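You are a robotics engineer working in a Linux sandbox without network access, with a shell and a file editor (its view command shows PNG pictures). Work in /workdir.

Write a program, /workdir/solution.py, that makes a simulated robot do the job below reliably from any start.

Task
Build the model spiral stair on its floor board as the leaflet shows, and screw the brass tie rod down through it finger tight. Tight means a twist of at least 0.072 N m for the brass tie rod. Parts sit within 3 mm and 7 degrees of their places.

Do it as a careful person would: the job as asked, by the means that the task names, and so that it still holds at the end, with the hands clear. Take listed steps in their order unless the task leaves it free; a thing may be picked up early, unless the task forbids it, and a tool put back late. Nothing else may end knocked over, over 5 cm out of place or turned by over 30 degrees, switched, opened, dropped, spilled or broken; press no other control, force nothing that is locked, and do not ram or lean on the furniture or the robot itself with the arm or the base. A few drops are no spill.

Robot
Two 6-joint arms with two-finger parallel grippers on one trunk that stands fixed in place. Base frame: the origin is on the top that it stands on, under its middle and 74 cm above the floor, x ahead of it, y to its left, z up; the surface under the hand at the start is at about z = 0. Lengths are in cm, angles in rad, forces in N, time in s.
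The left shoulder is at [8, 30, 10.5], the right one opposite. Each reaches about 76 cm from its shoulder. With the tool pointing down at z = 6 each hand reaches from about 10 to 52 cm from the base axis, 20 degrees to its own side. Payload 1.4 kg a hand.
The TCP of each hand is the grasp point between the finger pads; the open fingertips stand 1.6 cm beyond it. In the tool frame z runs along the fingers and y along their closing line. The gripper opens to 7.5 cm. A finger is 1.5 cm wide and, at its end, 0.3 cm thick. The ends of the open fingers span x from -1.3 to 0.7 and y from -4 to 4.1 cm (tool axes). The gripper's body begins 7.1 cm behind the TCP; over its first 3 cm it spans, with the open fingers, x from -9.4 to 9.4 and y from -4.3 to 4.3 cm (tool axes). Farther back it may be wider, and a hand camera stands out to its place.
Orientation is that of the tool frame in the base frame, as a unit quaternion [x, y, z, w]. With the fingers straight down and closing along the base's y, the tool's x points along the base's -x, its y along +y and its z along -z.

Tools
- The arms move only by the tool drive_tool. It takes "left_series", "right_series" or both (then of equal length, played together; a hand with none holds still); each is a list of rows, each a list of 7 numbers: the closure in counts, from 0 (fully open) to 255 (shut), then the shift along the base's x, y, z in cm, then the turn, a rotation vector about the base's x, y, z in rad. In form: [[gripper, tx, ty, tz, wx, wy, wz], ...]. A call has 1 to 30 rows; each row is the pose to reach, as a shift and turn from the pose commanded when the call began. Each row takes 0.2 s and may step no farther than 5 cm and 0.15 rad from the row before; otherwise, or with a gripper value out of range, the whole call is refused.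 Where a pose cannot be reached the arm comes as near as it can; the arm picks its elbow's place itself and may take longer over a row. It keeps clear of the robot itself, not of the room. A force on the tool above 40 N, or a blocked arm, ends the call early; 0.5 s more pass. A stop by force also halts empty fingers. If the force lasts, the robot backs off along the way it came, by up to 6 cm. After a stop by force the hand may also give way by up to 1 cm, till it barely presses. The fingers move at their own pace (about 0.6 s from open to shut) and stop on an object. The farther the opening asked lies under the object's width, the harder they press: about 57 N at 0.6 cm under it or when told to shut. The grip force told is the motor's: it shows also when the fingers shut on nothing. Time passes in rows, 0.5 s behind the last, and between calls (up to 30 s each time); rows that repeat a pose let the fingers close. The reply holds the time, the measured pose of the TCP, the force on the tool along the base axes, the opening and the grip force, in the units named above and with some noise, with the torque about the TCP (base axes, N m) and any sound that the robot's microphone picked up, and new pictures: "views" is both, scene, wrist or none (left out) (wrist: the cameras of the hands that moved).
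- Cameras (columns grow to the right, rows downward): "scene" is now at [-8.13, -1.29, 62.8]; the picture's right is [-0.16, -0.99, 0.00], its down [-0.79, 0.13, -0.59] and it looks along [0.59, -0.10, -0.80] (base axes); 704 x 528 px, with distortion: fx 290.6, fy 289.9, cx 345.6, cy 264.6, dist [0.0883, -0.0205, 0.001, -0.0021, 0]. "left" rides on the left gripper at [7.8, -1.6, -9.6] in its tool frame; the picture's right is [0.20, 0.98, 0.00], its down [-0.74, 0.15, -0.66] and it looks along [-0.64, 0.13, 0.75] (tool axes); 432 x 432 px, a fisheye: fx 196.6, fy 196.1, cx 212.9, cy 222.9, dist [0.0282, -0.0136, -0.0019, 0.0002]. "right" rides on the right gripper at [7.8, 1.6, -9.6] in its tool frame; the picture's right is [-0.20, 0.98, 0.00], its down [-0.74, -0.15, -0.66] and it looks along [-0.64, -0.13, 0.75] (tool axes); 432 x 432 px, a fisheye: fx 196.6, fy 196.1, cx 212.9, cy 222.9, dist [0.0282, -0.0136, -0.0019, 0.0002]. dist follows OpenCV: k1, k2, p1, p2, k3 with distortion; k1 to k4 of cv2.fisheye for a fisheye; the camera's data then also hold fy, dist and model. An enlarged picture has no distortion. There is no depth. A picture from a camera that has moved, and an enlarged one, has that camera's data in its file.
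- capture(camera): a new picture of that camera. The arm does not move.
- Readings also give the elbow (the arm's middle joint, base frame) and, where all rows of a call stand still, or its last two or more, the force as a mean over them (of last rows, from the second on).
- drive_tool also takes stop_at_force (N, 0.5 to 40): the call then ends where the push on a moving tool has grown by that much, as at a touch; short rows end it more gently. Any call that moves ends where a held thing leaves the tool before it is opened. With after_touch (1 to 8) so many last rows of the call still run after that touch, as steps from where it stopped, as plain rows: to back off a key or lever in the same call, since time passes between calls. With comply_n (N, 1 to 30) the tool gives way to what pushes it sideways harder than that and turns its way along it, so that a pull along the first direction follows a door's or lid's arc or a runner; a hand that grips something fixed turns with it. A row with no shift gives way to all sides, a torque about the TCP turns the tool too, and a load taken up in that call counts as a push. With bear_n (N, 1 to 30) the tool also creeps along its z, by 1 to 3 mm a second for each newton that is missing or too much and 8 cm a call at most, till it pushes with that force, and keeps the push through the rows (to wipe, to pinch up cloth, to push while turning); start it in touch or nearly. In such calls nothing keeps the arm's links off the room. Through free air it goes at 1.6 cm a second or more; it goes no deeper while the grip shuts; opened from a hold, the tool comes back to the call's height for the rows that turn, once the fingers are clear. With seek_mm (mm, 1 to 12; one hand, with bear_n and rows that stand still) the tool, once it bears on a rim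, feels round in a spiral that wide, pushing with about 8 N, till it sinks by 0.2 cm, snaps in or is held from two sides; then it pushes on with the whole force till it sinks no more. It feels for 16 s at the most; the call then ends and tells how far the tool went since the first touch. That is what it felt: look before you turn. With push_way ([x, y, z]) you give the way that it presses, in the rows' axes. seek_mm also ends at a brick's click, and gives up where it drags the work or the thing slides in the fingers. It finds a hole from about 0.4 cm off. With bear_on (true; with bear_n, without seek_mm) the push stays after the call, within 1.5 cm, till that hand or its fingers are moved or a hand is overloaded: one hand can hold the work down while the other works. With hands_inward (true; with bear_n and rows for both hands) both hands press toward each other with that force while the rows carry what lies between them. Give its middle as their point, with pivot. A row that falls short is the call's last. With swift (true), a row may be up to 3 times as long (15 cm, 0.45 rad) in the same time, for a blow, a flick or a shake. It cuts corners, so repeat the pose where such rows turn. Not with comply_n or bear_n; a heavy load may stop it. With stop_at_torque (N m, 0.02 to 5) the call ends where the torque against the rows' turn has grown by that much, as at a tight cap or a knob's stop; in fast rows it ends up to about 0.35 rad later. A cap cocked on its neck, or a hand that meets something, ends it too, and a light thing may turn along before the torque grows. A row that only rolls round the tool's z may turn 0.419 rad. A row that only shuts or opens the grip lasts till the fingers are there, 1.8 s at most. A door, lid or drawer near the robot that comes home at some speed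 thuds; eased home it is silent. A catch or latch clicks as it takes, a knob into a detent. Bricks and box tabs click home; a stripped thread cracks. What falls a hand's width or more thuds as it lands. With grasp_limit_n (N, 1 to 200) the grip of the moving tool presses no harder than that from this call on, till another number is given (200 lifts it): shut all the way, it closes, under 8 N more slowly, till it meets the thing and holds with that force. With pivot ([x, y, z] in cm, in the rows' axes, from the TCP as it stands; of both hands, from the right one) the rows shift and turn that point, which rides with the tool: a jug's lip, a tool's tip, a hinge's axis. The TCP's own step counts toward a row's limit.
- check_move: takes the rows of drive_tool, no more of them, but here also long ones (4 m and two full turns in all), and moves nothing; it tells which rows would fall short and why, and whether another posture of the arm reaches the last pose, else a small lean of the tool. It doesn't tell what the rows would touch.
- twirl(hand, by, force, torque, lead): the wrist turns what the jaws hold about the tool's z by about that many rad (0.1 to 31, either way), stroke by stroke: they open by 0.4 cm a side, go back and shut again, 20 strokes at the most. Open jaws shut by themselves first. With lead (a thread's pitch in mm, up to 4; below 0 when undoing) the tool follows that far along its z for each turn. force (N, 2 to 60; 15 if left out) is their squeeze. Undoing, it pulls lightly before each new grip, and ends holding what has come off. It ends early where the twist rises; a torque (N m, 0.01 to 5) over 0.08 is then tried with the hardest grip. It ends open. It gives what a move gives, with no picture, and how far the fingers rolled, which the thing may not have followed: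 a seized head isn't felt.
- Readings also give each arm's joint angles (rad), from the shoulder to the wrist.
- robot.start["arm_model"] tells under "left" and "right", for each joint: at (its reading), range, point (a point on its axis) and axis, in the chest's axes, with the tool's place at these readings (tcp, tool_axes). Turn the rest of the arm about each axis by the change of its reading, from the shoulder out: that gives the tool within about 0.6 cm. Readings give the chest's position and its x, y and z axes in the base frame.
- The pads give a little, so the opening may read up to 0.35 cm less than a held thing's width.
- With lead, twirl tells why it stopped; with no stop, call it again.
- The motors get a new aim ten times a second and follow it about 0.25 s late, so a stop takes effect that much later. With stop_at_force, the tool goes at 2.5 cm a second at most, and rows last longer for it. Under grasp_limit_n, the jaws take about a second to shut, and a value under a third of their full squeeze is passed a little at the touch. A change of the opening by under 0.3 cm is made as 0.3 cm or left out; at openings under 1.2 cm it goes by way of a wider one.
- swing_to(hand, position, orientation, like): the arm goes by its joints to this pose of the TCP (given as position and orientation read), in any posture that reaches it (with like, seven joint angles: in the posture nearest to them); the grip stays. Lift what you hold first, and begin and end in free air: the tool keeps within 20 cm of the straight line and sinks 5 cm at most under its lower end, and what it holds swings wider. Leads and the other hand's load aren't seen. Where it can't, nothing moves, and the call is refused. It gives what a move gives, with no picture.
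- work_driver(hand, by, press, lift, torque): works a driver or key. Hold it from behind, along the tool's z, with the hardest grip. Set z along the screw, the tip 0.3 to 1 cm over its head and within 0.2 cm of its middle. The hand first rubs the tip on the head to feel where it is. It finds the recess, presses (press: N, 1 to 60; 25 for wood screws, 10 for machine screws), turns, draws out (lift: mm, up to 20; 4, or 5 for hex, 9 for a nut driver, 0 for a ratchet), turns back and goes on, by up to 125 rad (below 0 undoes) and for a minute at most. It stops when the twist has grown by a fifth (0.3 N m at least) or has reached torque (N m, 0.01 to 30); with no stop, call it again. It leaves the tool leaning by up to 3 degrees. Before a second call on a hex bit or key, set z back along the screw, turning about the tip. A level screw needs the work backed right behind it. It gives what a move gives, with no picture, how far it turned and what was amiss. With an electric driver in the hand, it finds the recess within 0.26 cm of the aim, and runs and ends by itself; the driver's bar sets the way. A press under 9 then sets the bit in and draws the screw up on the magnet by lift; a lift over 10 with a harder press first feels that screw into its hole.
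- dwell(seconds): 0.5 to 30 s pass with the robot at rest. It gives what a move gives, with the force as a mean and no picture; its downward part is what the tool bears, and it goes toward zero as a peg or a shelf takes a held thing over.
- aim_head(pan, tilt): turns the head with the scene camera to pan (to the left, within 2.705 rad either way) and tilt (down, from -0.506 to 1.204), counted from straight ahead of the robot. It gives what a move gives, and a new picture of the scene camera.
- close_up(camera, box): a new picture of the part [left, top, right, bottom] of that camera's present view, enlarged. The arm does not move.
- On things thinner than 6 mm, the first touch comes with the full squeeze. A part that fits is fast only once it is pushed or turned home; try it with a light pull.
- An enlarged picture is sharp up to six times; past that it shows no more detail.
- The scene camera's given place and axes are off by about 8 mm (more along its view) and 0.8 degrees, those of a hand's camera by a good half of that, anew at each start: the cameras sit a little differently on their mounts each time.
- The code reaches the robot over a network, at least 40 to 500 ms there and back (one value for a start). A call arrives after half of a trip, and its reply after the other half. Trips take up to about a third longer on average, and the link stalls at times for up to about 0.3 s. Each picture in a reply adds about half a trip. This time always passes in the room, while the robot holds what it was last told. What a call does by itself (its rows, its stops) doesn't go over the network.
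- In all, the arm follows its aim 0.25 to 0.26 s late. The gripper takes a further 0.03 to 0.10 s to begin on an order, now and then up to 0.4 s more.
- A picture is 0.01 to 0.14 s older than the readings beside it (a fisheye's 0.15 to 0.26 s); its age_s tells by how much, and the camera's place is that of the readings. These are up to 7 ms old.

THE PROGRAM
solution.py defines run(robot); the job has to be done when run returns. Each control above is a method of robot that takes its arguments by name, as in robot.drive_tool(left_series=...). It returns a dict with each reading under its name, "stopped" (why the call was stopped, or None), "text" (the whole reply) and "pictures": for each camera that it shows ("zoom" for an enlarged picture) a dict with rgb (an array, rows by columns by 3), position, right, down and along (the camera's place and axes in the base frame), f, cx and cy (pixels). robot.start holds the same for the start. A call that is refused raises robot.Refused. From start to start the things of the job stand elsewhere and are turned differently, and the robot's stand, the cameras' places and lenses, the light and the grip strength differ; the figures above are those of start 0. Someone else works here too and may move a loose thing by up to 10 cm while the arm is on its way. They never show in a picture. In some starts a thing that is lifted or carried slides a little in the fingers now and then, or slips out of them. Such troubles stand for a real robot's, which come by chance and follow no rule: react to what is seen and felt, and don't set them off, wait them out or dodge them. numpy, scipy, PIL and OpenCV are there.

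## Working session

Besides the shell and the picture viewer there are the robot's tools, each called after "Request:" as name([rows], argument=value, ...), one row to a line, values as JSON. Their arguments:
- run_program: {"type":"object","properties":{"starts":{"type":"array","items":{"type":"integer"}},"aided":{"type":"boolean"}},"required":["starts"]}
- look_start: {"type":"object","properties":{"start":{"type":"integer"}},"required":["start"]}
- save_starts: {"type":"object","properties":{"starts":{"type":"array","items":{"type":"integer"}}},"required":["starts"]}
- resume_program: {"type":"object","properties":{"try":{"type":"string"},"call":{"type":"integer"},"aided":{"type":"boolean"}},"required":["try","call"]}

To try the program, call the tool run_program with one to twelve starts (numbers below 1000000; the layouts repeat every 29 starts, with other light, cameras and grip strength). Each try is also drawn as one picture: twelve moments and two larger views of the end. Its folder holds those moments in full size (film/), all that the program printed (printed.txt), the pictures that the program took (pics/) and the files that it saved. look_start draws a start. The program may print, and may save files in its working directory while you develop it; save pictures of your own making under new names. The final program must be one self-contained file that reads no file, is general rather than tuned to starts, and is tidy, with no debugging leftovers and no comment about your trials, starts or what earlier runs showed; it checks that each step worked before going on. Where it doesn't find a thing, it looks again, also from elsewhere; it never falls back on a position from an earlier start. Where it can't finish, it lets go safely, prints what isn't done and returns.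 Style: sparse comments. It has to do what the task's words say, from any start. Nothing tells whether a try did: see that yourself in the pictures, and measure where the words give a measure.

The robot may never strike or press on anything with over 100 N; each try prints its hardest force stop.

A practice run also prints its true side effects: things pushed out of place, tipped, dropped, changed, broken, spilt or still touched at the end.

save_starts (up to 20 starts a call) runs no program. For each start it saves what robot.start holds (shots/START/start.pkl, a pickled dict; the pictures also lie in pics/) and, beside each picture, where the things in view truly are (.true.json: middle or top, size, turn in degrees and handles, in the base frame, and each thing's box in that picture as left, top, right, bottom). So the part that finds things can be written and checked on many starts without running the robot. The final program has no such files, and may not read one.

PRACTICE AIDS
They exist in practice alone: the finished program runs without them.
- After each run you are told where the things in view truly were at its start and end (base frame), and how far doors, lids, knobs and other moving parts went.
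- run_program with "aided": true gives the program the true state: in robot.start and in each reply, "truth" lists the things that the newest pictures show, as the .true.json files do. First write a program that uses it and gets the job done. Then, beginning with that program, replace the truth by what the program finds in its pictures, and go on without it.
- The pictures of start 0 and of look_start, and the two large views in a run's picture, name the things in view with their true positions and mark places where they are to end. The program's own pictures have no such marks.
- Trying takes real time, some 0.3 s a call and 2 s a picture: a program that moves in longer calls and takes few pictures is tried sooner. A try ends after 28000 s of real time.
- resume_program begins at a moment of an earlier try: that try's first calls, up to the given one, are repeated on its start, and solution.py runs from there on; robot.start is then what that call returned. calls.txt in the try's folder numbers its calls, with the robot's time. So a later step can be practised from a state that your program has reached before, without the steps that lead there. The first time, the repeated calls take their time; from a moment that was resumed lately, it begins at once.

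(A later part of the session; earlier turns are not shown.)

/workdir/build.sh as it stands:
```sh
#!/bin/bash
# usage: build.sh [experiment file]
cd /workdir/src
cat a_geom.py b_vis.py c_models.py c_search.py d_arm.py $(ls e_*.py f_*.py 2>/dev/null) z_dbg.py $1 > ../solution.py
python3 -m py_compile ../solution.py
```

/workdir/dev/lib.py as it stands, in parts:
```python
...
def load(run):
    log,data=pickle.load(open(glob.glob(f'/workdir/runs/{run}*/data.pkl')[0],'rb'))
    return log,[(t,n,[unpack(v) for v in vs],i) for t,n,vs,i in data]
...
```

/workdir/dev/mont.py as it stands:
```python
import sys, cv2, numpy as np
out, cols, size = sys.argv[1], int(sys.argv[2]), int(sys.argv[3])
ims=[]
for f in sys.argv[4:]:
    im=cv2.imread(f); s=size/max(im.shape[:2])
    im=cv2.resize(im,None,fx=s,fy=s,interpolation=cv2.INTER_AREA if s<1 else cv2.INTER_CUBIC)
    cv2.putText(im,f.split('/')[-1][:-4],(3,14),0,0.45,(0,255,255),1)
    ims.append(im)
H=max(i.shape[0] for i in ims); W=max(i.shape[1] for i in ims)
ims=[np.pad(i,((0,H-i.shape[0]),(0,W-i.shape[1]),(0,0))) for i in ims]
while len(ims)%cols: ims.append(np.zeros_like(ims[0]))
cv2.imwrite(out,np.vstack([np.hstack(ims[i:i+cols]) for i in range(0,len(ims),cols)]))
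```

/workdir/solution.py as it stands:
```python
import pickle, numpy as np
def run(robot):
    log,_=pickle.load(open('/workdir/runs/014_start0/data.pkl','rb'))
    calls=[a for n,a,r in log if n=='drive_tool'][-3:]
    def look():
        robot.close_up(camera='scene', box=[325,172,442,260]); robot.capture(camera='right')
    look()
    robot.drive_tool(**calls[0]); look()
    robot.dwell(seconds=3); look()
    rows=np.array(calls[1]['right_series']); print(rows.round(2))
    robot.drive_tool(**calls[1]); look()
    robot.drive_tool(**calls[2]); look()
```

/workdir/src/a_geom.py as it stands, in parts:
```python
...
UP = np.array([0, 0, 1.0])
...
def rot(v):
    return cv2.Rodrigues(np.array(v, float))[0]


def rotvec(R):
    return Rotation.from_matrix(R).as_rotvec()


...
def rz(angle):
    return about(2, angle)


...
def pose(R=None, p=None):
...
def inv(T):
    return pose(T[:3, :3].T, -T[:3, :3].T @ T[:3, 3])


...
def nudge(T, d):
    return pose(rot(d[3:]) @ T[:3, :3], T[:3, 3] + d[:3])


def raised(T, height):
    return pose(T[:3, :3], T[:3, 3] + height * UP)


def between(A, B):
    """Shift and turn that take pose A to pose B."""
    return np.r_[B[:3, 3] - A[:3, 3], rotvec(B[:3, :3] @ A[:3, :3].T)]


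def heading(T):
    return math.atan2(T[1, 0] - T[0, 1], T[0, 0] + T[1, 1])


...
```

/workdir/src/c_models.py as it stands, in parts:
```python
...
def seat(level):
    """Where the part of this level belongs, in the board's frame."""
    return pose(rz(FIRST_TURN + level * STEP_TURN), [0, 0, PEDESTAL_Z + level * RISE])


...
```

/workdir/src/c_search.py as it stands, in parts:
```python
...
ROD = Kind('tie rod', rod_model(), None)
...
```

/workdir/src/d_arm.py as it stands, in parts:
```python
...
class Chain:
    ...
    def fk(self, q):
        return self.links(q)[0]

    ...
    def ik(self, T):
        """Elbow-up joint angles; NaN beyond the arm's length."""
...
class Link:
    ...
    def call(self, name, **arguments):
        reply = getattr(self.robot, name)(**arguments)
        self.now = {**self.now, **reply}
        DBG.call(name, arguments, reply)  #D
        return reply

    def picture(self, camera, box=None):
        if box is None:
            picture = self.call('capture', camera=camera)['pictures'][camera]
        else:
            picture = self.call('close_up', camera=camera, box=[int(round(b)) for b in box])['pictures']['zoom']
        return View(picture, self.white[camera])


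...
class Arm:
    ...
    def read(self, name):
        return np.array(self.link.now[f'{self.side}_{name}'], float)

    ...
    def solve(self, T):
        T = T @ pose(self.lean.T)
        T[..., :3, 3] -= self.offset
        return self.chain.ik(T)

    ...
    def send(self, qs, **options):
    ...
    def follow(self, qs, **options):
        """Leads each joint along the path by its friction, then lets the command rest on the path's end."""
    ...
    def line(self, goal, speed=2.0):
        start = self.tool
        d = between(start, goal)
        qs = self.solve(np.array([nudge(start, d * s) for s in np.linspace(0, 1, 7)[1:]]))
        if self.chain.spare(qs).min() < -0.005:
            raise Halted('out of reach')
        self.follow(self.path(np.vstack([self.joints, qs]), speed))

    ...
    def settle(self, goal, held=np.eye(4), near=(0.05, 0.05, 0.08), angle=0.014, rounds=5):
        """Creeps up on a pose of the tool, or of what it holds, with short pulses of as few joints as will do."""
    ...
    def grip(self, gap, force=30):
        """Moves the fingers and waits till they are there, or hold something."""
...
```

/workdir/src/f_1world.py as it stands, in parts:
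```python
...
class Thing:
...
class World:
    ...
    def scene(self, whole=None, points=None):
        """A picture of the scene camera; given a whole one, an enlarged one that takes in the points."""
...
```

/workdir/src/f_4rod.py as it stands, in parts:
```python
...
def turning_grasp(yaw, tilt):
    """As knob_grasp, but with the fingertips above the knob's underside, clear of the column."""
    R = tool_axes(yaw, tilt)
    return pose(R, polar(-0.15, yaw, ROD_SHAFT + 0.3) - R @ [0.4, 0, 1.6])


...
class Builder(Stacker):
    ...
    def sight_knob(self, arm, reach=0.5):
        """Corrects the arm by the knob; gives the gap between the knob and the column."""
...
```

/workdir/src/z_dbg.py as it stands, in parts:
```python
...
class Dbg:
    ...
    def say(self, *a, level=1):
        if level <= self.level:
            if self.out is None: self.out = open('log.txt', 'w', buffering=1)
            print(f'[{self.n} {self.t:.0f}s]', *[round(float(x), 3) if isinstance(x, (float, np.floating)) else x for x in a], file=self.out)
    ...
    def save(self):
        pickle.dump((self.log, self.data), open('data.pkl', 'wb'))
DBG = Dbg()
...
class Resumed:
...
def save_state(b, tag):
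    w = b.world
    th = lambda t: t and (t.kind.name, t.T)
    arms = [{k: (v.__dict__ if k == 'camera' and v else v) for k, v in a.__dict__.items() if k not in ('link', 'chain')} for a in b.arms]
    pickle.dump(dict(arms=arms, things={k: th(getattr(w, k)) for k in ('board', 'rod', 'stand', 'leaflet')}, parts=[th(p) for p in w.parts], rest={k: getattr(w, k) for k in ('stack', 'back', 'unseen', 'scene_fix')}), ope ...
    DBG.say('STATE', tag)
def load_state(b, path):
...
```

View /tmp/w/m.jpg

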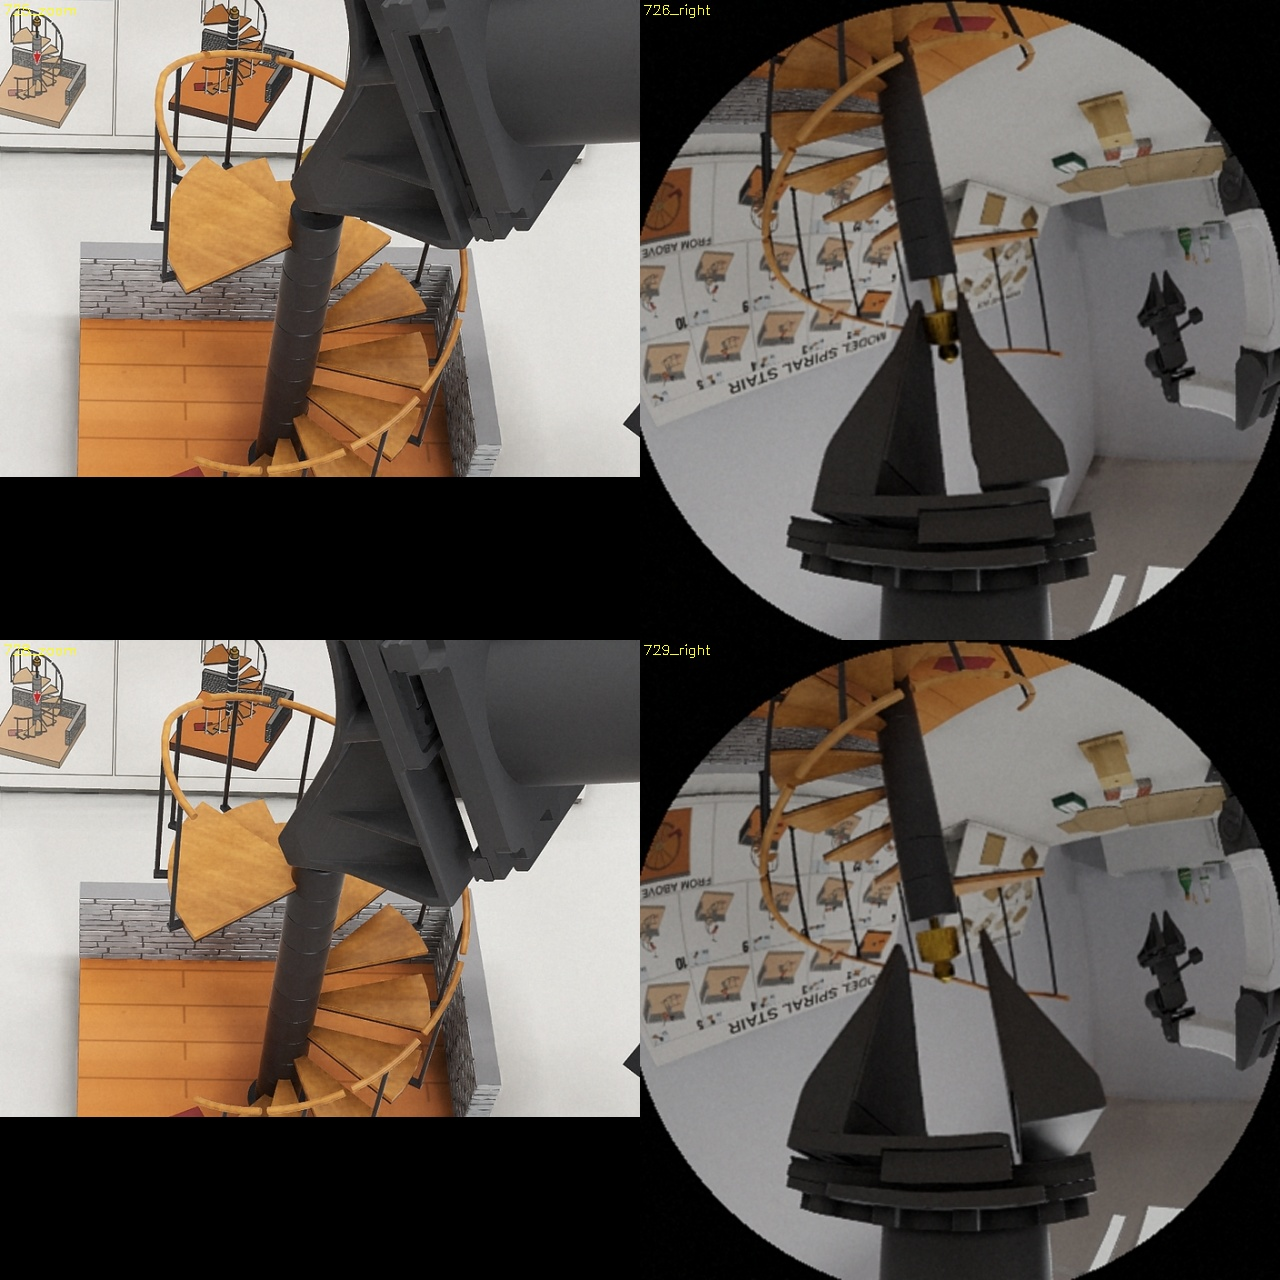

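```bash
cd /workdir; cat > src/x_exp10.py <<'EOF'
def replay_aim(b, run):
    log, _ = pickle.load(open(f'/workdir/runs/{run}/data.pkl', 'rb'))
    for n, a, r in log:
        for arm in b.arms:
            if n == 'drive_tool' and arm.side + '_series' in a:
                row = a[arm.side + '_series'][-1]
                arm.aim = arm.chain.ik(nudge(arm.chain.fk(arm.aim), np.array(row[1:]))); arm.closure = row[0]
def tr(name):
    return [(np.round(t.get('centre'), 2).tolist(), t.get('yaw')) for t in DBG.truth or [] if t['name'] == name]
def run(robot):
    t0 = time.time()
    b = Builder(Resumed(robot, 0)); w = b.world
    try:
        load_state(b, '/workdir/runs/011_start0/state_over.pkl'); replay_aim(b, '014_start0')
        w.stack = [seat(k) for k in range(9)] + [seat(9) @ pose(rz(0.06))]
        arm = b.arms[1]
        DBG.say('aim-joints', (arm.aim - arm.joints) * 1000)
        w.whole = w.scene()
        w.rod = Thing(ROD, pose(None, w.board.T[:3, 3] + 2.8 * UP))
        tilt, first, last = 0.45, np.radians(90), 0.0
        b.sight_knob(arm, 1.5)
        arm.line(w.rod.T @ turning_grasp((first + last) / 2, tilt))
        b.sight_knob(arm)
        save_state(b, 'knob')
        def path(yaws, dz=0, table=None):
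            qs = []
            for yaw in yaws:
                if table is not None:
                    v = np.polyval(table, yaw); arm.lean, arm.offset = rot(v[3:]), v[:3]
                qs.append(arm.solve(raised(w.rod.T, dz) @ turning_grasp(yaw, tilt)))
            return np.array(qs)
        yaw, rows = (first + last) / 2, []
        for to in [first] + list(np.linspace(first, last, 5)[1:]):
            arm.follow(path(np.linspace(yaw, to, 2 + int(abs(to - yaw) / 0.08))[1:])); yaw = to
            b.sight_knob(arm)
            rows.append(np.r_[yaw, arm.offset, rotvec(arm.lean)]); DBG.say('anchor', rows[-1] * np.r_[57.3, U], arm.joints)
        rows = np.array(rows)
        table = np.polyfit(rows[:, 0], rows[:, 1:], 2)
        DBG.say('resid', (np.array([np.polyval(table, y) for y in rows[:, 0]]) - rows[:, 1:]) * U)
        def state(tag):
            DBG.say('  ', tag, 'lag', (arm.aim - arm.joints) * 1000, 'F', arm.read('contact_force'), 'M', arm.read('wrist_torque'), 'gap', arm.gap, arm.read('gripper_force'))
        def sweep(dz):
            ys = np.linspace(first, last, 19)
            qs = path(ys, dz, table)
            way = np.sign(np.diff(qs, axis=0)) * (np.abs(np.diff(qs, axis=0)) > 1e-3)
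            rows = qs[1:] + way * Arm.FRICTION
            for i in range(0, 18, 6):
                arm.send(np.vstack([rows[i:i + 6], rows[i + 5], rows[i + 5], rows[i + 5]])); state(f'at {np.degrees(ys[i + 6]):.0f}')
                DBG.say('       miss', between(arm.chain.fk(qs[i + 6]), arm.chain.fk(arm.joints)) * U)
            arm.send([qs[-1]])
        for k in range(9):
            arm.follow(path(np.linspace(last, first, 16)[1:], 0, table))
            before = arm.offset.copy()
            gap = b.sight_knob(arm)
            table[2, :3] += arm.offset - before
            DBG.say('STROKE', k, 'gap', gap, 'shift', (arm.offset - before) * 10, tr('brass tie rod'), tr('stair floor board'))
            arm.settle(w.rod.T @ turning_grasp(first, tilt), near=(0.07, 0.07, 0.08), angle=0.03, rounds=3)
            if k:
                arm.grip(0, 12); state('gripped')
            sweep(-0.1 if k else 0)
            if k:
                b.sight_knob(arm)
                arm.grip(2.6, 12)
            b.sight_knob(arm)
        save_state(b, 'turning'); pickle.dump(table, open('table.pkl', 'wb'))
    except Exception as e:
        import traceback
        DBG.say(traceback.format_exc()); print('ERR', repr(e))
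    finally:
        DBG.save()
        print('real', time.time() - t0, 'stack', len(b.world.stack))
EOF
./build.sh x_exp10.py
```

```text
(no output)
```

Request:
resume_program(try="015_start0", call=678, aided=true)

```text
start 0: the program ran to its end; ended at 1386 s after 152 calls; force stops 0; side effects: none; picture: runs/016_start0/film.png
truly, at the start (base frame, cm): stair floor board middle [32.5, -8.0, 3.2], turned -90.0 degrees; stair tread middle [44.3, 15.2, 3.3], turned -130.0 degrees; stair tread middle [15.7, -24.9, 3.3], turned -155.0 degrees; stair tread middle [34.1, 8.7, 3.3], turned 165.0 degrees; stair tread middle [23.8, 8.8, 3.3], turned 57.0 degrees; stair tread middle [17.0, 18.1, 3.3], turned -55.0 degrees; stair tread middle [42.8, -29.6, 3.3], turned 51.0 degrees; stair tread middle [17.2, -9.2, 3.3], turned -127.0 degrees; stair tread middle [26.7, -26.8, 3.3], turned 8.0 degrees; stair tread middle [33.4, 23.6, 3.3], turned -114.0 degrees; stair landing middle [47.1, -1.9, 3.4], turned -101.0 degrees; brass tie rod middle [25.4, 19.1, 9.6], turned 90.0 degrees; fire log pack middle [35.0, 35.0, 0.9], turned -82.0 degrees; brick panel pack middle [24.5, 35.0, 0.8], turned -10.0 degrees; brown card box right lid wing middle [32.5, 45.9, 0.2], turned to 0.0 degrees (shut 90.0, open 0.0); brown card box right back ear middle [23.8, 44.8, 0.2], turned to 0.0 degrees (shut 90.0, open 0.0)
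truly, at the end (base frame, cm): stair floor board middle [32.5, -8.0, 3.2], turned -90.0 degrees; stair tread middle [30.2, -6.7, 6.5], turned 150.0 degrees; stair tread middle [32.5, -10.6, 12.4], turned -90.0 degrees; stair tread middle [30.2, -9.3, 9.5], turned -150.0 degrees; stair tread middle [35.1, -7.9, 16.9], turned 1.0 degrees; stair tread middle [31.2, -10.2, 10.9], turned -120.0 degrees; stair tread middle [34.7, -6.6, 18.4], turned 32.0 degrees; stair tread middle [29.9, -8.0, 8.0], turned 180.0 degrees; stair tread middle [34.7, -9.3, 15.4], turned -30.0 degrees; stair tread middle [33.8, -10.2, 13.9], turned -60.0 degrees; stair landing middle [31.9, -4.8, 20.0], turned 64.0 degrees; brass tie rod middle [32.5, -8.0, 11.6], turned 103.0 degrees; brown card box back wall middle [23.8, 55.0, 0.2], turned to -0.0 degrees (shut 90.0, open 0.0); brown card box middle [14.8, 55.0, 0.2], turned -90.0 degrees; brown card box right back ear middle [23.8, 44.8, 0.2], turned to 0.0 degrees (shut 90.0, open 0.0); brown card box lid middle [32.3, 55.0, 0.2], turned to -0.0 degrees (shut 90.0, open 0.0)
truly, parts that move: brown card box right lid wing turns from 90 (shut) to 0 (open) degrees: 0 at the start, 0 to 0 on the way, 0 at the end; brown card box right back ear turns from 90 (shut) to 0 (open) degrees: 0 at the start, 0 to 0 on the way, 0 at the end; brown card box back wall turns from 90 (shut) to 0 (open) degrees: -0 at the start, -0 to -0 on the way, -0 at the end; brown card box lid turns from 90 (shut) to 0 (open) degrees: -0 at the start, -0 to -0 on the way, -0 at the end
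real 600.3098654747009 stack 10
```

```bash
cd /workdir; grep -v -E "settle|pulse|detect" runs/016_start0/log.txt | cut -c1-230 | head -90
```

```text
[0 0s] aim-joints [ -1.57   8.98 -12.35   5.69   1.24  -0.1 ]
[3 0s] sight knob [ 0.02 -0.05 18.5 ] gap 0.402 in hand [ 0.53 -0.13  5.73] 0.732 0.681 innov [-1.17 -3.67 -2.28 -0.12 -0.39 -0.74]
[6 1121s] sight knob [ 0.01 -0.06 18.54] gap 0.451 in hand [ 0.14 -0.07  1.3 ] 0.733 0.74 innov [ 1.6  -0.06 -0.68  0.02  0.06  0.73]
[6 1121s] STATE knob
[9 1127s] sight knob [ 0.02 -0.03 18.51] gap 0.438 in hand [-0.09  0.14  1.57] 0.792 0.709 innov [ 2.44 -3.21  0.39  0.34 -0.98 -0.88]
[9 1127s] anchor [ 90.01 -13.14   2.79   0.81  -0.24  -1.06   2.78] [ 0.61  0.17  1.32  1.36  1.23 -0.94]
[12 1132s] sight knob [ 0.03 -0.08 18.54] gap 0.464 in hand [ 0.13 -0.34  1.04] 0.755 0.698 innov [-1.34  1.31  0.12  0.11  0.58  0.65]
[12 1132s] anchor [ 67.5  -14.57   4.81   0.97  -1.04  -0.95   2.43] [ 0.65  0.13  1.39  1.25  1.36 -0.54]
[15 1137s] sight knob [ 0.02 -0.04 18.61] gap 0.471 in hand [ 0.01 -0.15  1.08] 0.737 0.694 innov [ 0.1   0.53 -0.18 -0.12  0.61  0.09]
[15 1137s] anchor [ 45.   -14.47   5.79   0.84  -1.4   -0.45   2.49] [ 0.69  0.1   1.43  1.19  1.54 -0.14]
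[18 1141s] sight knob [-0.08 -0.05 18.71] gap 0.607 in hand [ 0.05 -0.32  1.24] 0.745 0.741 innov [-0.39  1.69 -0.16  0.03  0.67  0.17]
[18 1141s] anchor [ 22.5  -13.83   7.97   0.76  -1.75   0.15   2.45] [0.74 0.11 1.41 1.21 1.73 0.26]
[21 1146s] sight knob [-0.07 -0.01 18.68] gap 0.586 in hand [-0.05 -0.16  1.29] 0.767 0.587 innov [-0.68  1.33 -0.79  0.06  0.49 -0.17]
[21 1146s] anchor [  0.   -13.66   9.37   0.04  -1.74   0.64   2.62] [0.77 0.16 1.34 1.33 1.9  0.67]
[21 1146s] resid [[-0.2   0.09 -0.02 -0.02 -0.05 -0.03]
 [ 0.4  -0.29  0.01  0.06  0.11  0.09]
 [ 0.    0.36  0.09 -0.06 -0.01 -0.07]
 [-0.4  -0.19 -0.13  0.03 -0.09  0.01]
 [ 0.2   0.03  0.05 -0.    0.05  0.01]]
[24 1153s] sight knob [ 0.02 -0.03 18.51] gap 0.437 in hand [ 0.17 -0.12  1.54] 0.796 0.71 innov [ 0.14  0.15  0.31 -0.07 -0.    0.05]
[24 1153s] STROKE 0 gap 0.437 shift [-0.04  0.51  0.32] [([32.5, -8.0, 11.7], 105.0)] [([32.5, -8.0, 3.2], -90.0)]
[27 1162s]    at 60 lag [  6.86 -13.3    9.32 -11.74  10.83  10.53] F [5.7 2.8 3.1] M [0.   0.05 0.07] gap 3.29 0.1
[27 1162s]        miss [-1.77  0.43 -0.98 -0.06  0.08  0.21]
[28 1164s]    at 30 lag [  5.53  17.71 -21.37  14.39   9.86  10.47] F [-2.4 -4.6 -3.1] M [ 0.07 -0.03  0.04] gap 3.29 0.1
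[28 1164s]        miss [-1.61  0.88 -1.06 -0.16  0.11  0.26]
[29 1167s]    at 0 lag [  6.8   20.14 -28.56  19.23  14.25  15.43] F [-2.9 -4.2 -3.5] M [ 0.04 -0.02  0.12] gap 3.29 0.0
[29 1167s]        miss [-1.94  0.67 -2.12 -0.11  0.26  0.53]
[32 1168s] sight knob [-0.01 -0.06 18.62] gap 0.514 in hand [-0.2   0.03  1.23] 0.776 0.676 innov [-0.71 -1.16 -0.38  0.08 -0.15  0.1 ]
[35 1175s] sight knob [ 0.02 -0.03 18.51] gap 0.429 in hand [ 0.07 -0.21  1.23] 0.763 0.757 innov [ 0.01 -0.09 -0.32  0.03  0.06  0.18]
[35 1175s] STROKE 1 gap 0.429 shift [-0.16  0.21 -0.32] [([32.5, -8.0, 11.7], 105.0)] [([32.5, -8.0, 3.2], -90.0)]
[39 1184s]    gripped lag [ 0.02  0.75 -1.18 -5.54  6.44 -2.17] F [1.5 0.  1.3] M [-0.01  0.1   0.04] gap 1.46 14.4
[40 1187s]    at 60 lag [  7.24 -12.36  16.17 -16.13  12.95  14.8 ] F [4.6 2.1 4.4] M [-0.08 -0.01  0.08] gap 1.46 14.9
[40 1187s]        miss [-1.74  0.52  1.15  0.09 -0.09  0.46]
[41 1190s]    at 30 lag [  6.32  23.75 -19.88  16.98  11.37  11.93] F [-1.8 -3.6 -0.1] M [ 0.   -0.04  0.06] gap 1.46 15.0
[41 1190s]        miss [-1.37  0.98  1.5   0.25 -0.29  0.33]
[42 1192s]    at 0 lag [  5.1   26.27 -24.86  24.61   8.55  12.16] F [-2.6 -3.9 -0.6] M [-0.05  0.07  0.08] gap 1.46 14.8
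[42 1192s]        miss [-0.78  1.45  1.3   0.35 -0.58  0.35]
[45 1194s] sight knob [ 0.   -0.04 18.61] gap 0.506 in hand [ 0.07 -0.01  1.44] 0.75 0.681 innov [-0.15 -1.48  0.23  0.01  0.01 -0.09]
[48 1197s] sight knob [-0.03 -0.04 18.63] gap 0.524 in hand [ 0.1  -0.01  1.41] 0.752 0.702 innov [-0.   -0.5   0.   -0.01 -0.   -0.07]
[51 1204s] sight knob [ 0.02 -0.03 18.5 ] gap 0.426 in hand [0.08 0.05 1.45] 0.806 0.788 innov [ 1.   -0.98  0.14 -0.04 -0.01 -0.05]
[51 1204s] STROKE 2 gap 0.426 shift [ 0.78 -0.64  0.14] [([32.5, -8.0, 11.7], 15.0)] [([32.5, -8.0, 3.2], -90.0)]
[53 1209s]    gripped lag [ 0.19  0.69 -0.81 -4.32  4.12 -1.51] F [1.4 0.9 1.3] M [-0.02  0.02 -0.02] gap 1.46 14.9
[54 1212s]    at 60 lag [  6.55 -14.37  18.95 -15.97   8.36  14.03] F [4.3 0.7 3.7] M [0.04 0.04 0.07] gap 1.46 15.1
[54 1212s]        miss [-0.9   0.55  1.32 -0.06 -0.26  0.35]
[55 1214s]    at 30 lag [  8.76  21.31 -17.35  17.4   10.59  15.51] F [-1.8 -3.6 -0.2] M [-0.02 -0.06  0.12] gap 1.46 15.3
[55 1214s]        miss [-0.1   0.59  1.52  0.16 -0.38  0.35]
[56 1217s]    at 0 lag [  8.23  22.63 -20.31  21.9    7.58  13.08] F [-2.8 -4.4  0. ] M [-0.04  0.05  0.06] gap 1.46 14.6
[56 1217s]        miss [ 0.34  0.77  1.33  0.22 -0.55  0.2 ]
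[59 1218s] sight knob [ 0.01 -0.04 18.58] gap 0.473 in hand [ 0.1  -0.02  1.41] 0.761 0.639 innov [-0.9  -0.83 -0.04 -0.   -0.01 -0.21]
[62 1222s] sight knob [-0.03 -0.02 18.62] gap 0.505 in hand [0.11 0.   1.38] 0.753 0.664 innov [-0.   -0.38  0.    0.   -0.01  0.02]
[65 1229s] sight knob [ 0.03 -0.03 18.49] gap 0.412 in hand [ 0.24 -0.16  1.47] 0.791 0.777 innov [-0.4   0.75  0.32 -0.23  0.02  0.06]
[65 1229s] STROKE 3 gap 0.412 shift [-0.63  1.11  0.33] [([32.5, -8.0, 11.7], -75.0)] [([32.5, -8.0, 3.2], -90.0)]
[67 1235s]    gripped lag [-1.47 -0.06  0.46 -3.07  2.15 -1.57] F [2.2 1.8 2. ] M [-0.01  0.1   0.01] gap 1.5 7.5
[68 1238s]    at 60 lag [  7.52 -13.91  20.4  -14.45  17.25  12.95] F [3.2 2.1 5.1] M [-0.03 -0.02  0.06] gap 1.48 11.4
[68 1238s]        miss [-1.22  1.81  2.06  0.45 -0.11  0.45]
[69 1240s]    at 30 lag [  5.31  24.56 -20.23  24.3    8.56  11.6 ] F [-1.8 -3.7 -0.1] M [0.01 0.02 0.07] gap 1.48 11.7
[69 1240s]        miss [-0.1   1.95  2.16  0.44 -0.72  0.3 ]
[70 1243s]    at 0 lag [  5.13  24.67 -21.    25.07   4.85   8.59] F [-2.  -3.9  0.4] M [0.05 0.05 0.08] gap 1.48 11.8
[70 1243s]        miss [ 0.27  1.76  2.01  0.41 -0.84  0.1 ]
[73 1244s] sight knob [ 0.   -0.03 18.57] gap 0.462 in hand [0.17 0.01 1.39] 0.758 0.654 innov [-0.41 -1.79 -0.49 -0.02 -0.02 -0.17]
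[76 1248s] sight knob [-0.02 -0.03 18.59] gap 0.473 in hand [0.18 0.02 1.38] 0.755 0.662 innov [ 0.16 -0.59 -0.08 -0.01  0.02 -0.05]
[79 1254s] sight knob [ 0.02 -0.03 18.45] gap 0.38 in hand [-0.04 -0.1   1.44] 0.783 0.738 innov [ 0.79 -1.41 -0.36  0.1   0.01 -0.13]
[79 1254s] STROKE 4 gap 0.38 shift [ 0.53 -1.17 -0.37] [([32.5, -8.0, 11.7], -166.0)] [([32.5, -8.0, 3.2], -90.0)]
[82 1262s]    gripped lag [-0.01 -0.11  0.31 -5.4   3.27 -0.86] F [0.3 0.7 0.2] M [0.   0.02 0.03] gap 1.48 10.9
[83 1264s]    at 60 lag [ 7.54 -7.78  8.85 -3.65 12.68 17.21] F [3.6 1.1 3.3] M [-0.06  0.02  0.07] gap 1.48 11.1
[83 1264s]        miss [-0.53  1.15  1.21  0.39 -0.59  0.56]
[84 1267s]    at 30 lag [  7.41  22.57 -20.43  22.74   7.16  13.29] F [-0.3 -2.3  0.3] M [ 0.03 -0.06  0.08] gap 1.48 11.1
[84 1267s]        miss [ 0.38  1.01  1.37  0.21 -0.62  0.23]
[85 1270s]    at 0 lag [  7.05  21.4  -19.75  23.4    0.27   8.58] F [-2.2 -4.3 -0.3] M [0.04 0.01 0.09] gap 1.48 11.7
[85 1270s]        miss [ 1.27  0.76  1.36  0.09 -0.86 -0.1 ]
[88 1271s] sight knob [-0.03 -0.03 18.58] gap 0.467 in hand [ 0.24 -0.01  1.32] 0.756 0.547 innov [-0.92 -0.34  0.01 -0.06 -0.06 -0.15]
[91 1275s] sight knob [-0.05 -0.01 18.6 ] gap 0.488 in hand [0.24 0.01 1.3 ] 0.752 0.687 innov [-0.31 -0.39 -0.08  0.04  0.04 -0.05]
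[94 1282s] sight knob [ 0.02 -0.02 18.45] gap 0.372 in hand [ 0.24 -0.02  1.44] 0.786 0.76 innov [ 0.48 -0.06 -0.07 -0.27 -0.01 -0.19]
[94 1282s] STROKE 5 gap 0.372 shift [ 0.25  0.2  -0.05] [([32.5, -8.0, 11.7], 104.0)] [([32.5, -8.0, 3.2], -90.0)]
[96 1287s]    gripped lag [ 0.1  -0.27 -0.19 -4.73  3.03  0.25] F [ 1.2  0.7 -0.4] M [ 0.05 -0.01  0.  ] gap 1.48 11.6
[97 1290s]    at 60 lag [  8.34 -13.43  18.24 -12.26  11.35  11.31] F [4.8 1.2 4.9] M [0.01 0.08 0.09] gap 1.48 10.9
[97 1290s]        miss [-0.39  0.92  1.65  0.24 -0.29  0.18]
[98 1292s]    at 30 lag [  7.23  23.1  -20.74  22.88   7.4   15.19] F [-3.  -4.8  0.4] M [ 0.05 -0.02  0.07] gap 1.48 11.0
[98 1292s]        miss [ 0.31  0.97  1.46  0.19 -0.65  0.34]
[99 1295s]    at 0 lag [  8.13  26.11 -24.43  28.89   5.47  14.88] F [-1.9 -4.8  0.3] M [0.   0.06 0.08] gap 1.48 10.9
[99 1295s]        miss [ 1.01  0.9   1.66  0.35 -0.88  0.26]
[102 1296s] sight knob [-0.   -0.04 18.53] gap 0.426 in hand [ 0.18 -0.03  1.42] 0.751 0.636 innov [-0.98 -0.85  0.01 -0.   -0.09 -0.3 ]
[105 1300s] sight knob [-0.   -0.03 18.54] gap 0.43 in hand [ 0.16 -0.01  1.41] 0.752 0.634 innov [ 0.03 -0.56 -0.11  0.01  0.04  0.01]
[108 1307s] sight knob [ 0.02 -0.01 18.42] gap 0.347 in hand [ 0.24 -0.    1.49] 0.792 0.781 innov [ 0.17  0.43  0.15 -0.24  0.01 -0.19]
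[108 1307s] STROKE 6 gap 0.347 shift [-0.06  0.62  0.17] [([32.5, -8.0, 11.7], 14.0)] [([32.5, -8.0, 3.2], -90.0)]
[111 1314s]    gripped lag [ 0.21  0.31 -0.33 -5.96  3.51 -0.32] F [-0.2 -0.8 -0.1] M [0.06 0.11 0.02] gap 1.48 15.9
[112 1317s]    at 60 lag [  7.96  -9.66  14.39 -11.99  14.22  15.91] F [4.8 1.4 3.9] M [0.   0.02 0.08] gap 1.46 14.5
[112 1317s]        miss [-1.34  0.72  1.76  0.31 -0.3   0.5 ]
[113 1320s]    at 30 lag [  6.63  21.35 -15.1   15.96   9.8   17.09] F [-2.4 -4.5 -0.3] M [ 0.04 -0.05  0.1 ] gap 1.46 15.2
[113 1320s]        miss [-0.42  1.02  2.14  0.13 -0.46  0.54]
```

```bash
cd /workdir/runs/016_start0; grep -E "STROKE|STATE" log.txt | tail -4| cut -c1-200; tail -3 calls.txt; python3 /workdir/dev/mont.py /tmp/w/m.jpg 1 1250 d0035_knob.jpg d0048_knob.jpg
```

```text
[108 1307s] STROKE 6 gap 0.347 shift [-0.06  0.62  0.17] [([32.5, -8.0, 11.7], 14.0)] [([32.5, -8.0, 3.2], -90.0)]
[123 1334s] STROKE 7 gap 0.339 shift [ 0.08 -0.41 -0.19] [([32.5, -8.0, 11.6], -75.0)] [([32.5, -8.0, 3.2], -90.0)]
[139 1363s] STROKE 8 gap 0.32 shift [-0.22 -0.13 -0.  ] [([32.5, -8.0, 11.6], -166.0)] [([32.5, -8.0, 3.2], -90.0)]
[152 1385s] STATE turning
828 1384.8 s drive_tool
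829 1385.3 s capture
830 1386.1 s close_up
```

View /tmp/w/m.jpg

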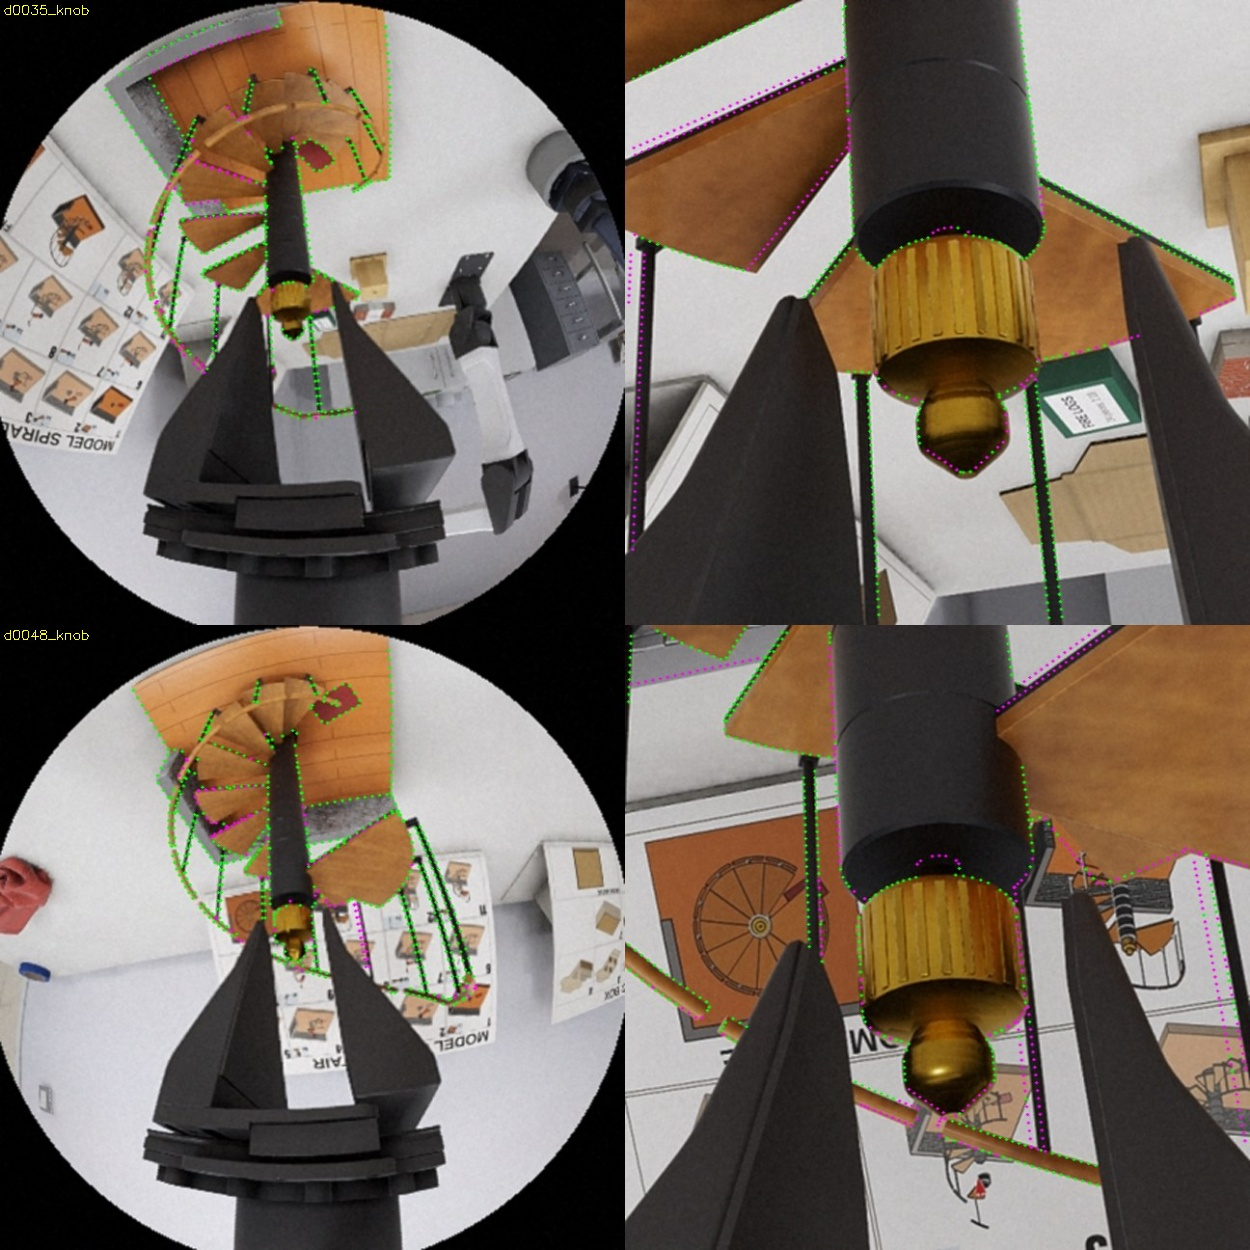

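```bash
cd /workdir; cat > src/x_exp11.py <<'EOF'
def tr(name):
    return [(np.round(t.get('centre'), 2).tolist(), t.get('yaw')) for t in DBG.truth or [] if t['name'] == name]
def run(robot):
    t0 = time.time()
    b = Builder(Resumed(robot, 0)); w = b.world
    try:
        load_state(b, '/workdir/runs/016_start0/state_turning.pkl'); table = pickle.load(open('/workdir/runs/016_start0/table.pkl', 'rb'))
        arm = b.arms[1]; DBG.quiet = True
        tilt, first, last = 0.45, np.radians(90), 0.0
        def path(yaws, dz=0):
            qs = []
            for yaw in yaws:
                v = np.polyval(table, yaw); arm.lean, arm.offset = rot(v[3:]), v[:3]
                qs.append(arm.solve(raised(w.rod.T, dz) @ turning_grasp(yaw, tilt)))
            return np.array(qs)
        def state(tag):
            DBG.say('  ', tag, 'lag', ((arm.aim - arm.joints) * 1000).round(1), 'F', arm.read('contact_force'), 'M', arm.read('wrist_torque'), 'gap', arm.gap, arm.read('gripper_force'), 'yaw', np.degrees(heading(arm.tool @ inv(turning_grasp(0, tilt)))), tr('brass tie rod'), tr('stair floor board'))
        def led(qs):
            d = np.diff(qs, axis=0)
            return qs[1:] + np.sign(d) * (np.abs(d) > 1e-3 * np.abs(d).max() / 0.08) * Arm.FRICTION
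        def back(frm):
            arm.send(np.vstack([led(path(np.linspace(frm, first, 13))), path([first])]))
        def probe():
            q = arm.aim.copy(); e = []
            for s in (0.03, -0.03):
                arm.send([q + s / 2, q + s, q + s, q + s]); e.append(arm.aim - arm.joints)
            arm.send([q]); DBG.say('probe', np.array(e) * 1000, 'mean', np.mean(e, 0) * 1000)
        yaw = last
        for k in range(22):
            back(yaw)
            if k % 3 == 0:
                before = arm.offset.copy(); gap = b.sight_knob(arm); table[2, :3] += 0.6 * (arm.offset - before)
                DBG.say('STROKE', k, 'gap', gap, 'shift', (arm.offset - before) * 10, tr('brass tie rod'), tr('stair floor board'))
            arm.grip(0, 12)
            rows = led(path(np.linspace(first, last, 17), -0.05))
            try:
                arm.send(np.vstack([rows, rows[-1], rows[-1]]), stop_at_torque=0.12); state(f'end {k}')
            except Halted as e:
                state(f'stopped {k}'); DBG.say(b.link.now['text'])
                arm.send([arm.aim] * 3); state('held')
                arm.grip(2.6, 12); state('open')
                break
            arm.grip(2.6, 12)
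        yaw = heading(arm.tool @ inv(turning_grasp(0, tilt)))
        path([yaw]); b.sight_knob(arm)
        arm.line(raised(arm.tool, 4)); probe()
        q = arm.joints; T = arm.chain.fk(q)
        r = b.link.call('swing_to', hand=arm.side, position=T[:3, 3].tolist(), orientation=Rotation.from_matrix(T[:3, :3]).as_quat().tolist()); arm.aim = q
        DBG.say(r['text']); state('swung'); probe()
        arm.line(w.rod.T @ turning_grasp(yaw, tilt))
        arm.follow(path(np.linspace(yaw, 0.6, 12)[1:])); b.sight_knob(arm)
        arm.grip(0, 25)
        rows = led(path(np.linspace(0.6, first, 20)))
        for i in range(0, len(rows), 2): arm.send([rows[i]] * 3); state('undo')
        for force in (8, 15, 30, 57):
            arm.grip(2.6, 12); arm.settle(w.rod.T @ turning_grasp(first, tilt), near=(0.1, 0.1, 0.1), angle=0.03, rounds=2)
            b.sight_knob(arm); arm.grip(0, force)
            for i, row in enumerate(led(path(np.linspace(first, last, 19)))):
                arm.send([row] * 3); state(f'F{force}')
                if i % 6 == 5: b.link.picture('scene'); state('pic')
            arm.grip(2.6, 12); back(last)
        b.link.picture('scene'); state('pic')
    except Exception as e:
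        import traceback
        DBG.say(traceback.format_exc()); print('ERR', repr(e))
    finally:
        DBG.save()
        print('real', time.time() - t0, 'stack', len(b.world.stack))
EOF
./build.sh x_exp11.py
```

```text
(no output)
```

Request:
resume_program(try="016_start0", call=830, aided=true)

```text
start 0: the program ran to its end; ended at 1820 s after 224 calls; force stops 0; side effects: none; picture: runs/017_start0/film.png
truly, at the start (base frame, cm): stair floor board middle [32.5, -8.0, 3.2], turned -90.0 degrees; stair tread middle [44.3, 15.2, 3.3], turned -130.0 degrees; stair tread middle [15.7, -24.9, 3.3], turned -155.0 degrees; stair tread middle [34.1, 8.7, 3.3], turned 165.0 degrees; stair tread middle [23.8, 8.8, 3.3], turned 57.0 degrees; stair tread middle [17.0, 18.1, 3.3], turned -55.0 degrees; stair tread middle [42.8, -29.6, 3.3], turned 51.0 degrees; stair tread middle [17.2, -9.2, 3.3], turned -127.0 degrees; stair tread middle [26.7, -26.8, 3.3], turned 8.0 degrees; stair tread middle [33.4, 23.6, 3.3], turned -114.0 degrees; stair landing middle [47.1, -1.9, 3.4], turned -101.0 degrees; brass tie rod middle [25.4, 19.1, 9.6], turned 90.0 degrees; fire log pack middle [35.0, 35.0, 0.9], turned -82.0 degrees; brick panel pack middle [24.5, 35.0, 0.8], turned -10.0 degrees; brown card box right lid wing middle [32.5, 45.9, 0.2], turned to 0.0 degrees (shut 90.0, open 0.0); brown card box right back ear middle [23.8, 44.8, 0.2], turned to 0.0 degrees (shut 90.0, open 0.0)
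truly, at the end (base frame, cm): stair floor board middle [32.4, -8.0, 3.2], turned -90.0 degrees; stair tread middle [30.2, -6.7, 6.5], turned 150.0 degrees; stair tread middle [32.4, -10.6, 12.5], turned -92.0 degrees; stair tread middle [30.2, -9.2, 9.5], turned -151.0 degrees; stair tread middle [35.0, -8.1, 17.0], turned -2.0 degrees; stair tread middle [31.1, -10.2, 11.0], turned -121.0 degrees; stair tread middle [34.8, -6.8, 18.4], turned 27.0 degrees; stair tread middle [29.9, -8.0, 8.0], turned 180.0 degrees; stair tread middle [34.6, -9.4, 15.5], turned -32.0 degrees; stair tread middle [33.7, -10.3, 14.0], turned -62.0 degrees; stair landing middle [32.4, -4.8, 20.0], turned 56.0 degrees; brass tie rod middle [32.5, -8.0, 11.3], turned -94.0 degrees; brown card box back wall middle [23.8, 55.0, 0.2], turned to -0.0 degrees (shut 90.0, open 0.0); brown card box middle [14.8, 55.0, 0.2], turned -90.0 degrees; brown card box right back ear middle [23.8, 44.8, 0.2], turned to 0.0 degrees (shut 90.0, open 0.0); brown card box lid middle [32.3, 55.0, 0.2], turned to -0.0 degrees (shut 90.0, open 0.0)
truly, parts that move: brown card box right lid wing turns from 90 (shut) to 0 (open) degrees: 0 at the start, 0 to 0 on the way, 0 at the end; brown card box right back ear turns from 90 (shut) to 0 (open) degrees: 0 at the start, 0 to 0 on the way, 0 at the end; brown card box back wall turns from 90 (shut) to 0 (open) degrees: -0 at the start, -0 to -0 on the way, -0 at the end; brown card box lid turns from 90 (shut) to 0 (open) degrees: -0 at the start, -0 to -0 on the way, -0 at the end; brown card box right side turns from 90 (shut) to 0 (open) degrees: -0 at the start, -0 to -0 on the way, -0 at the end
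real 1271.1026091575623 stack 10
```

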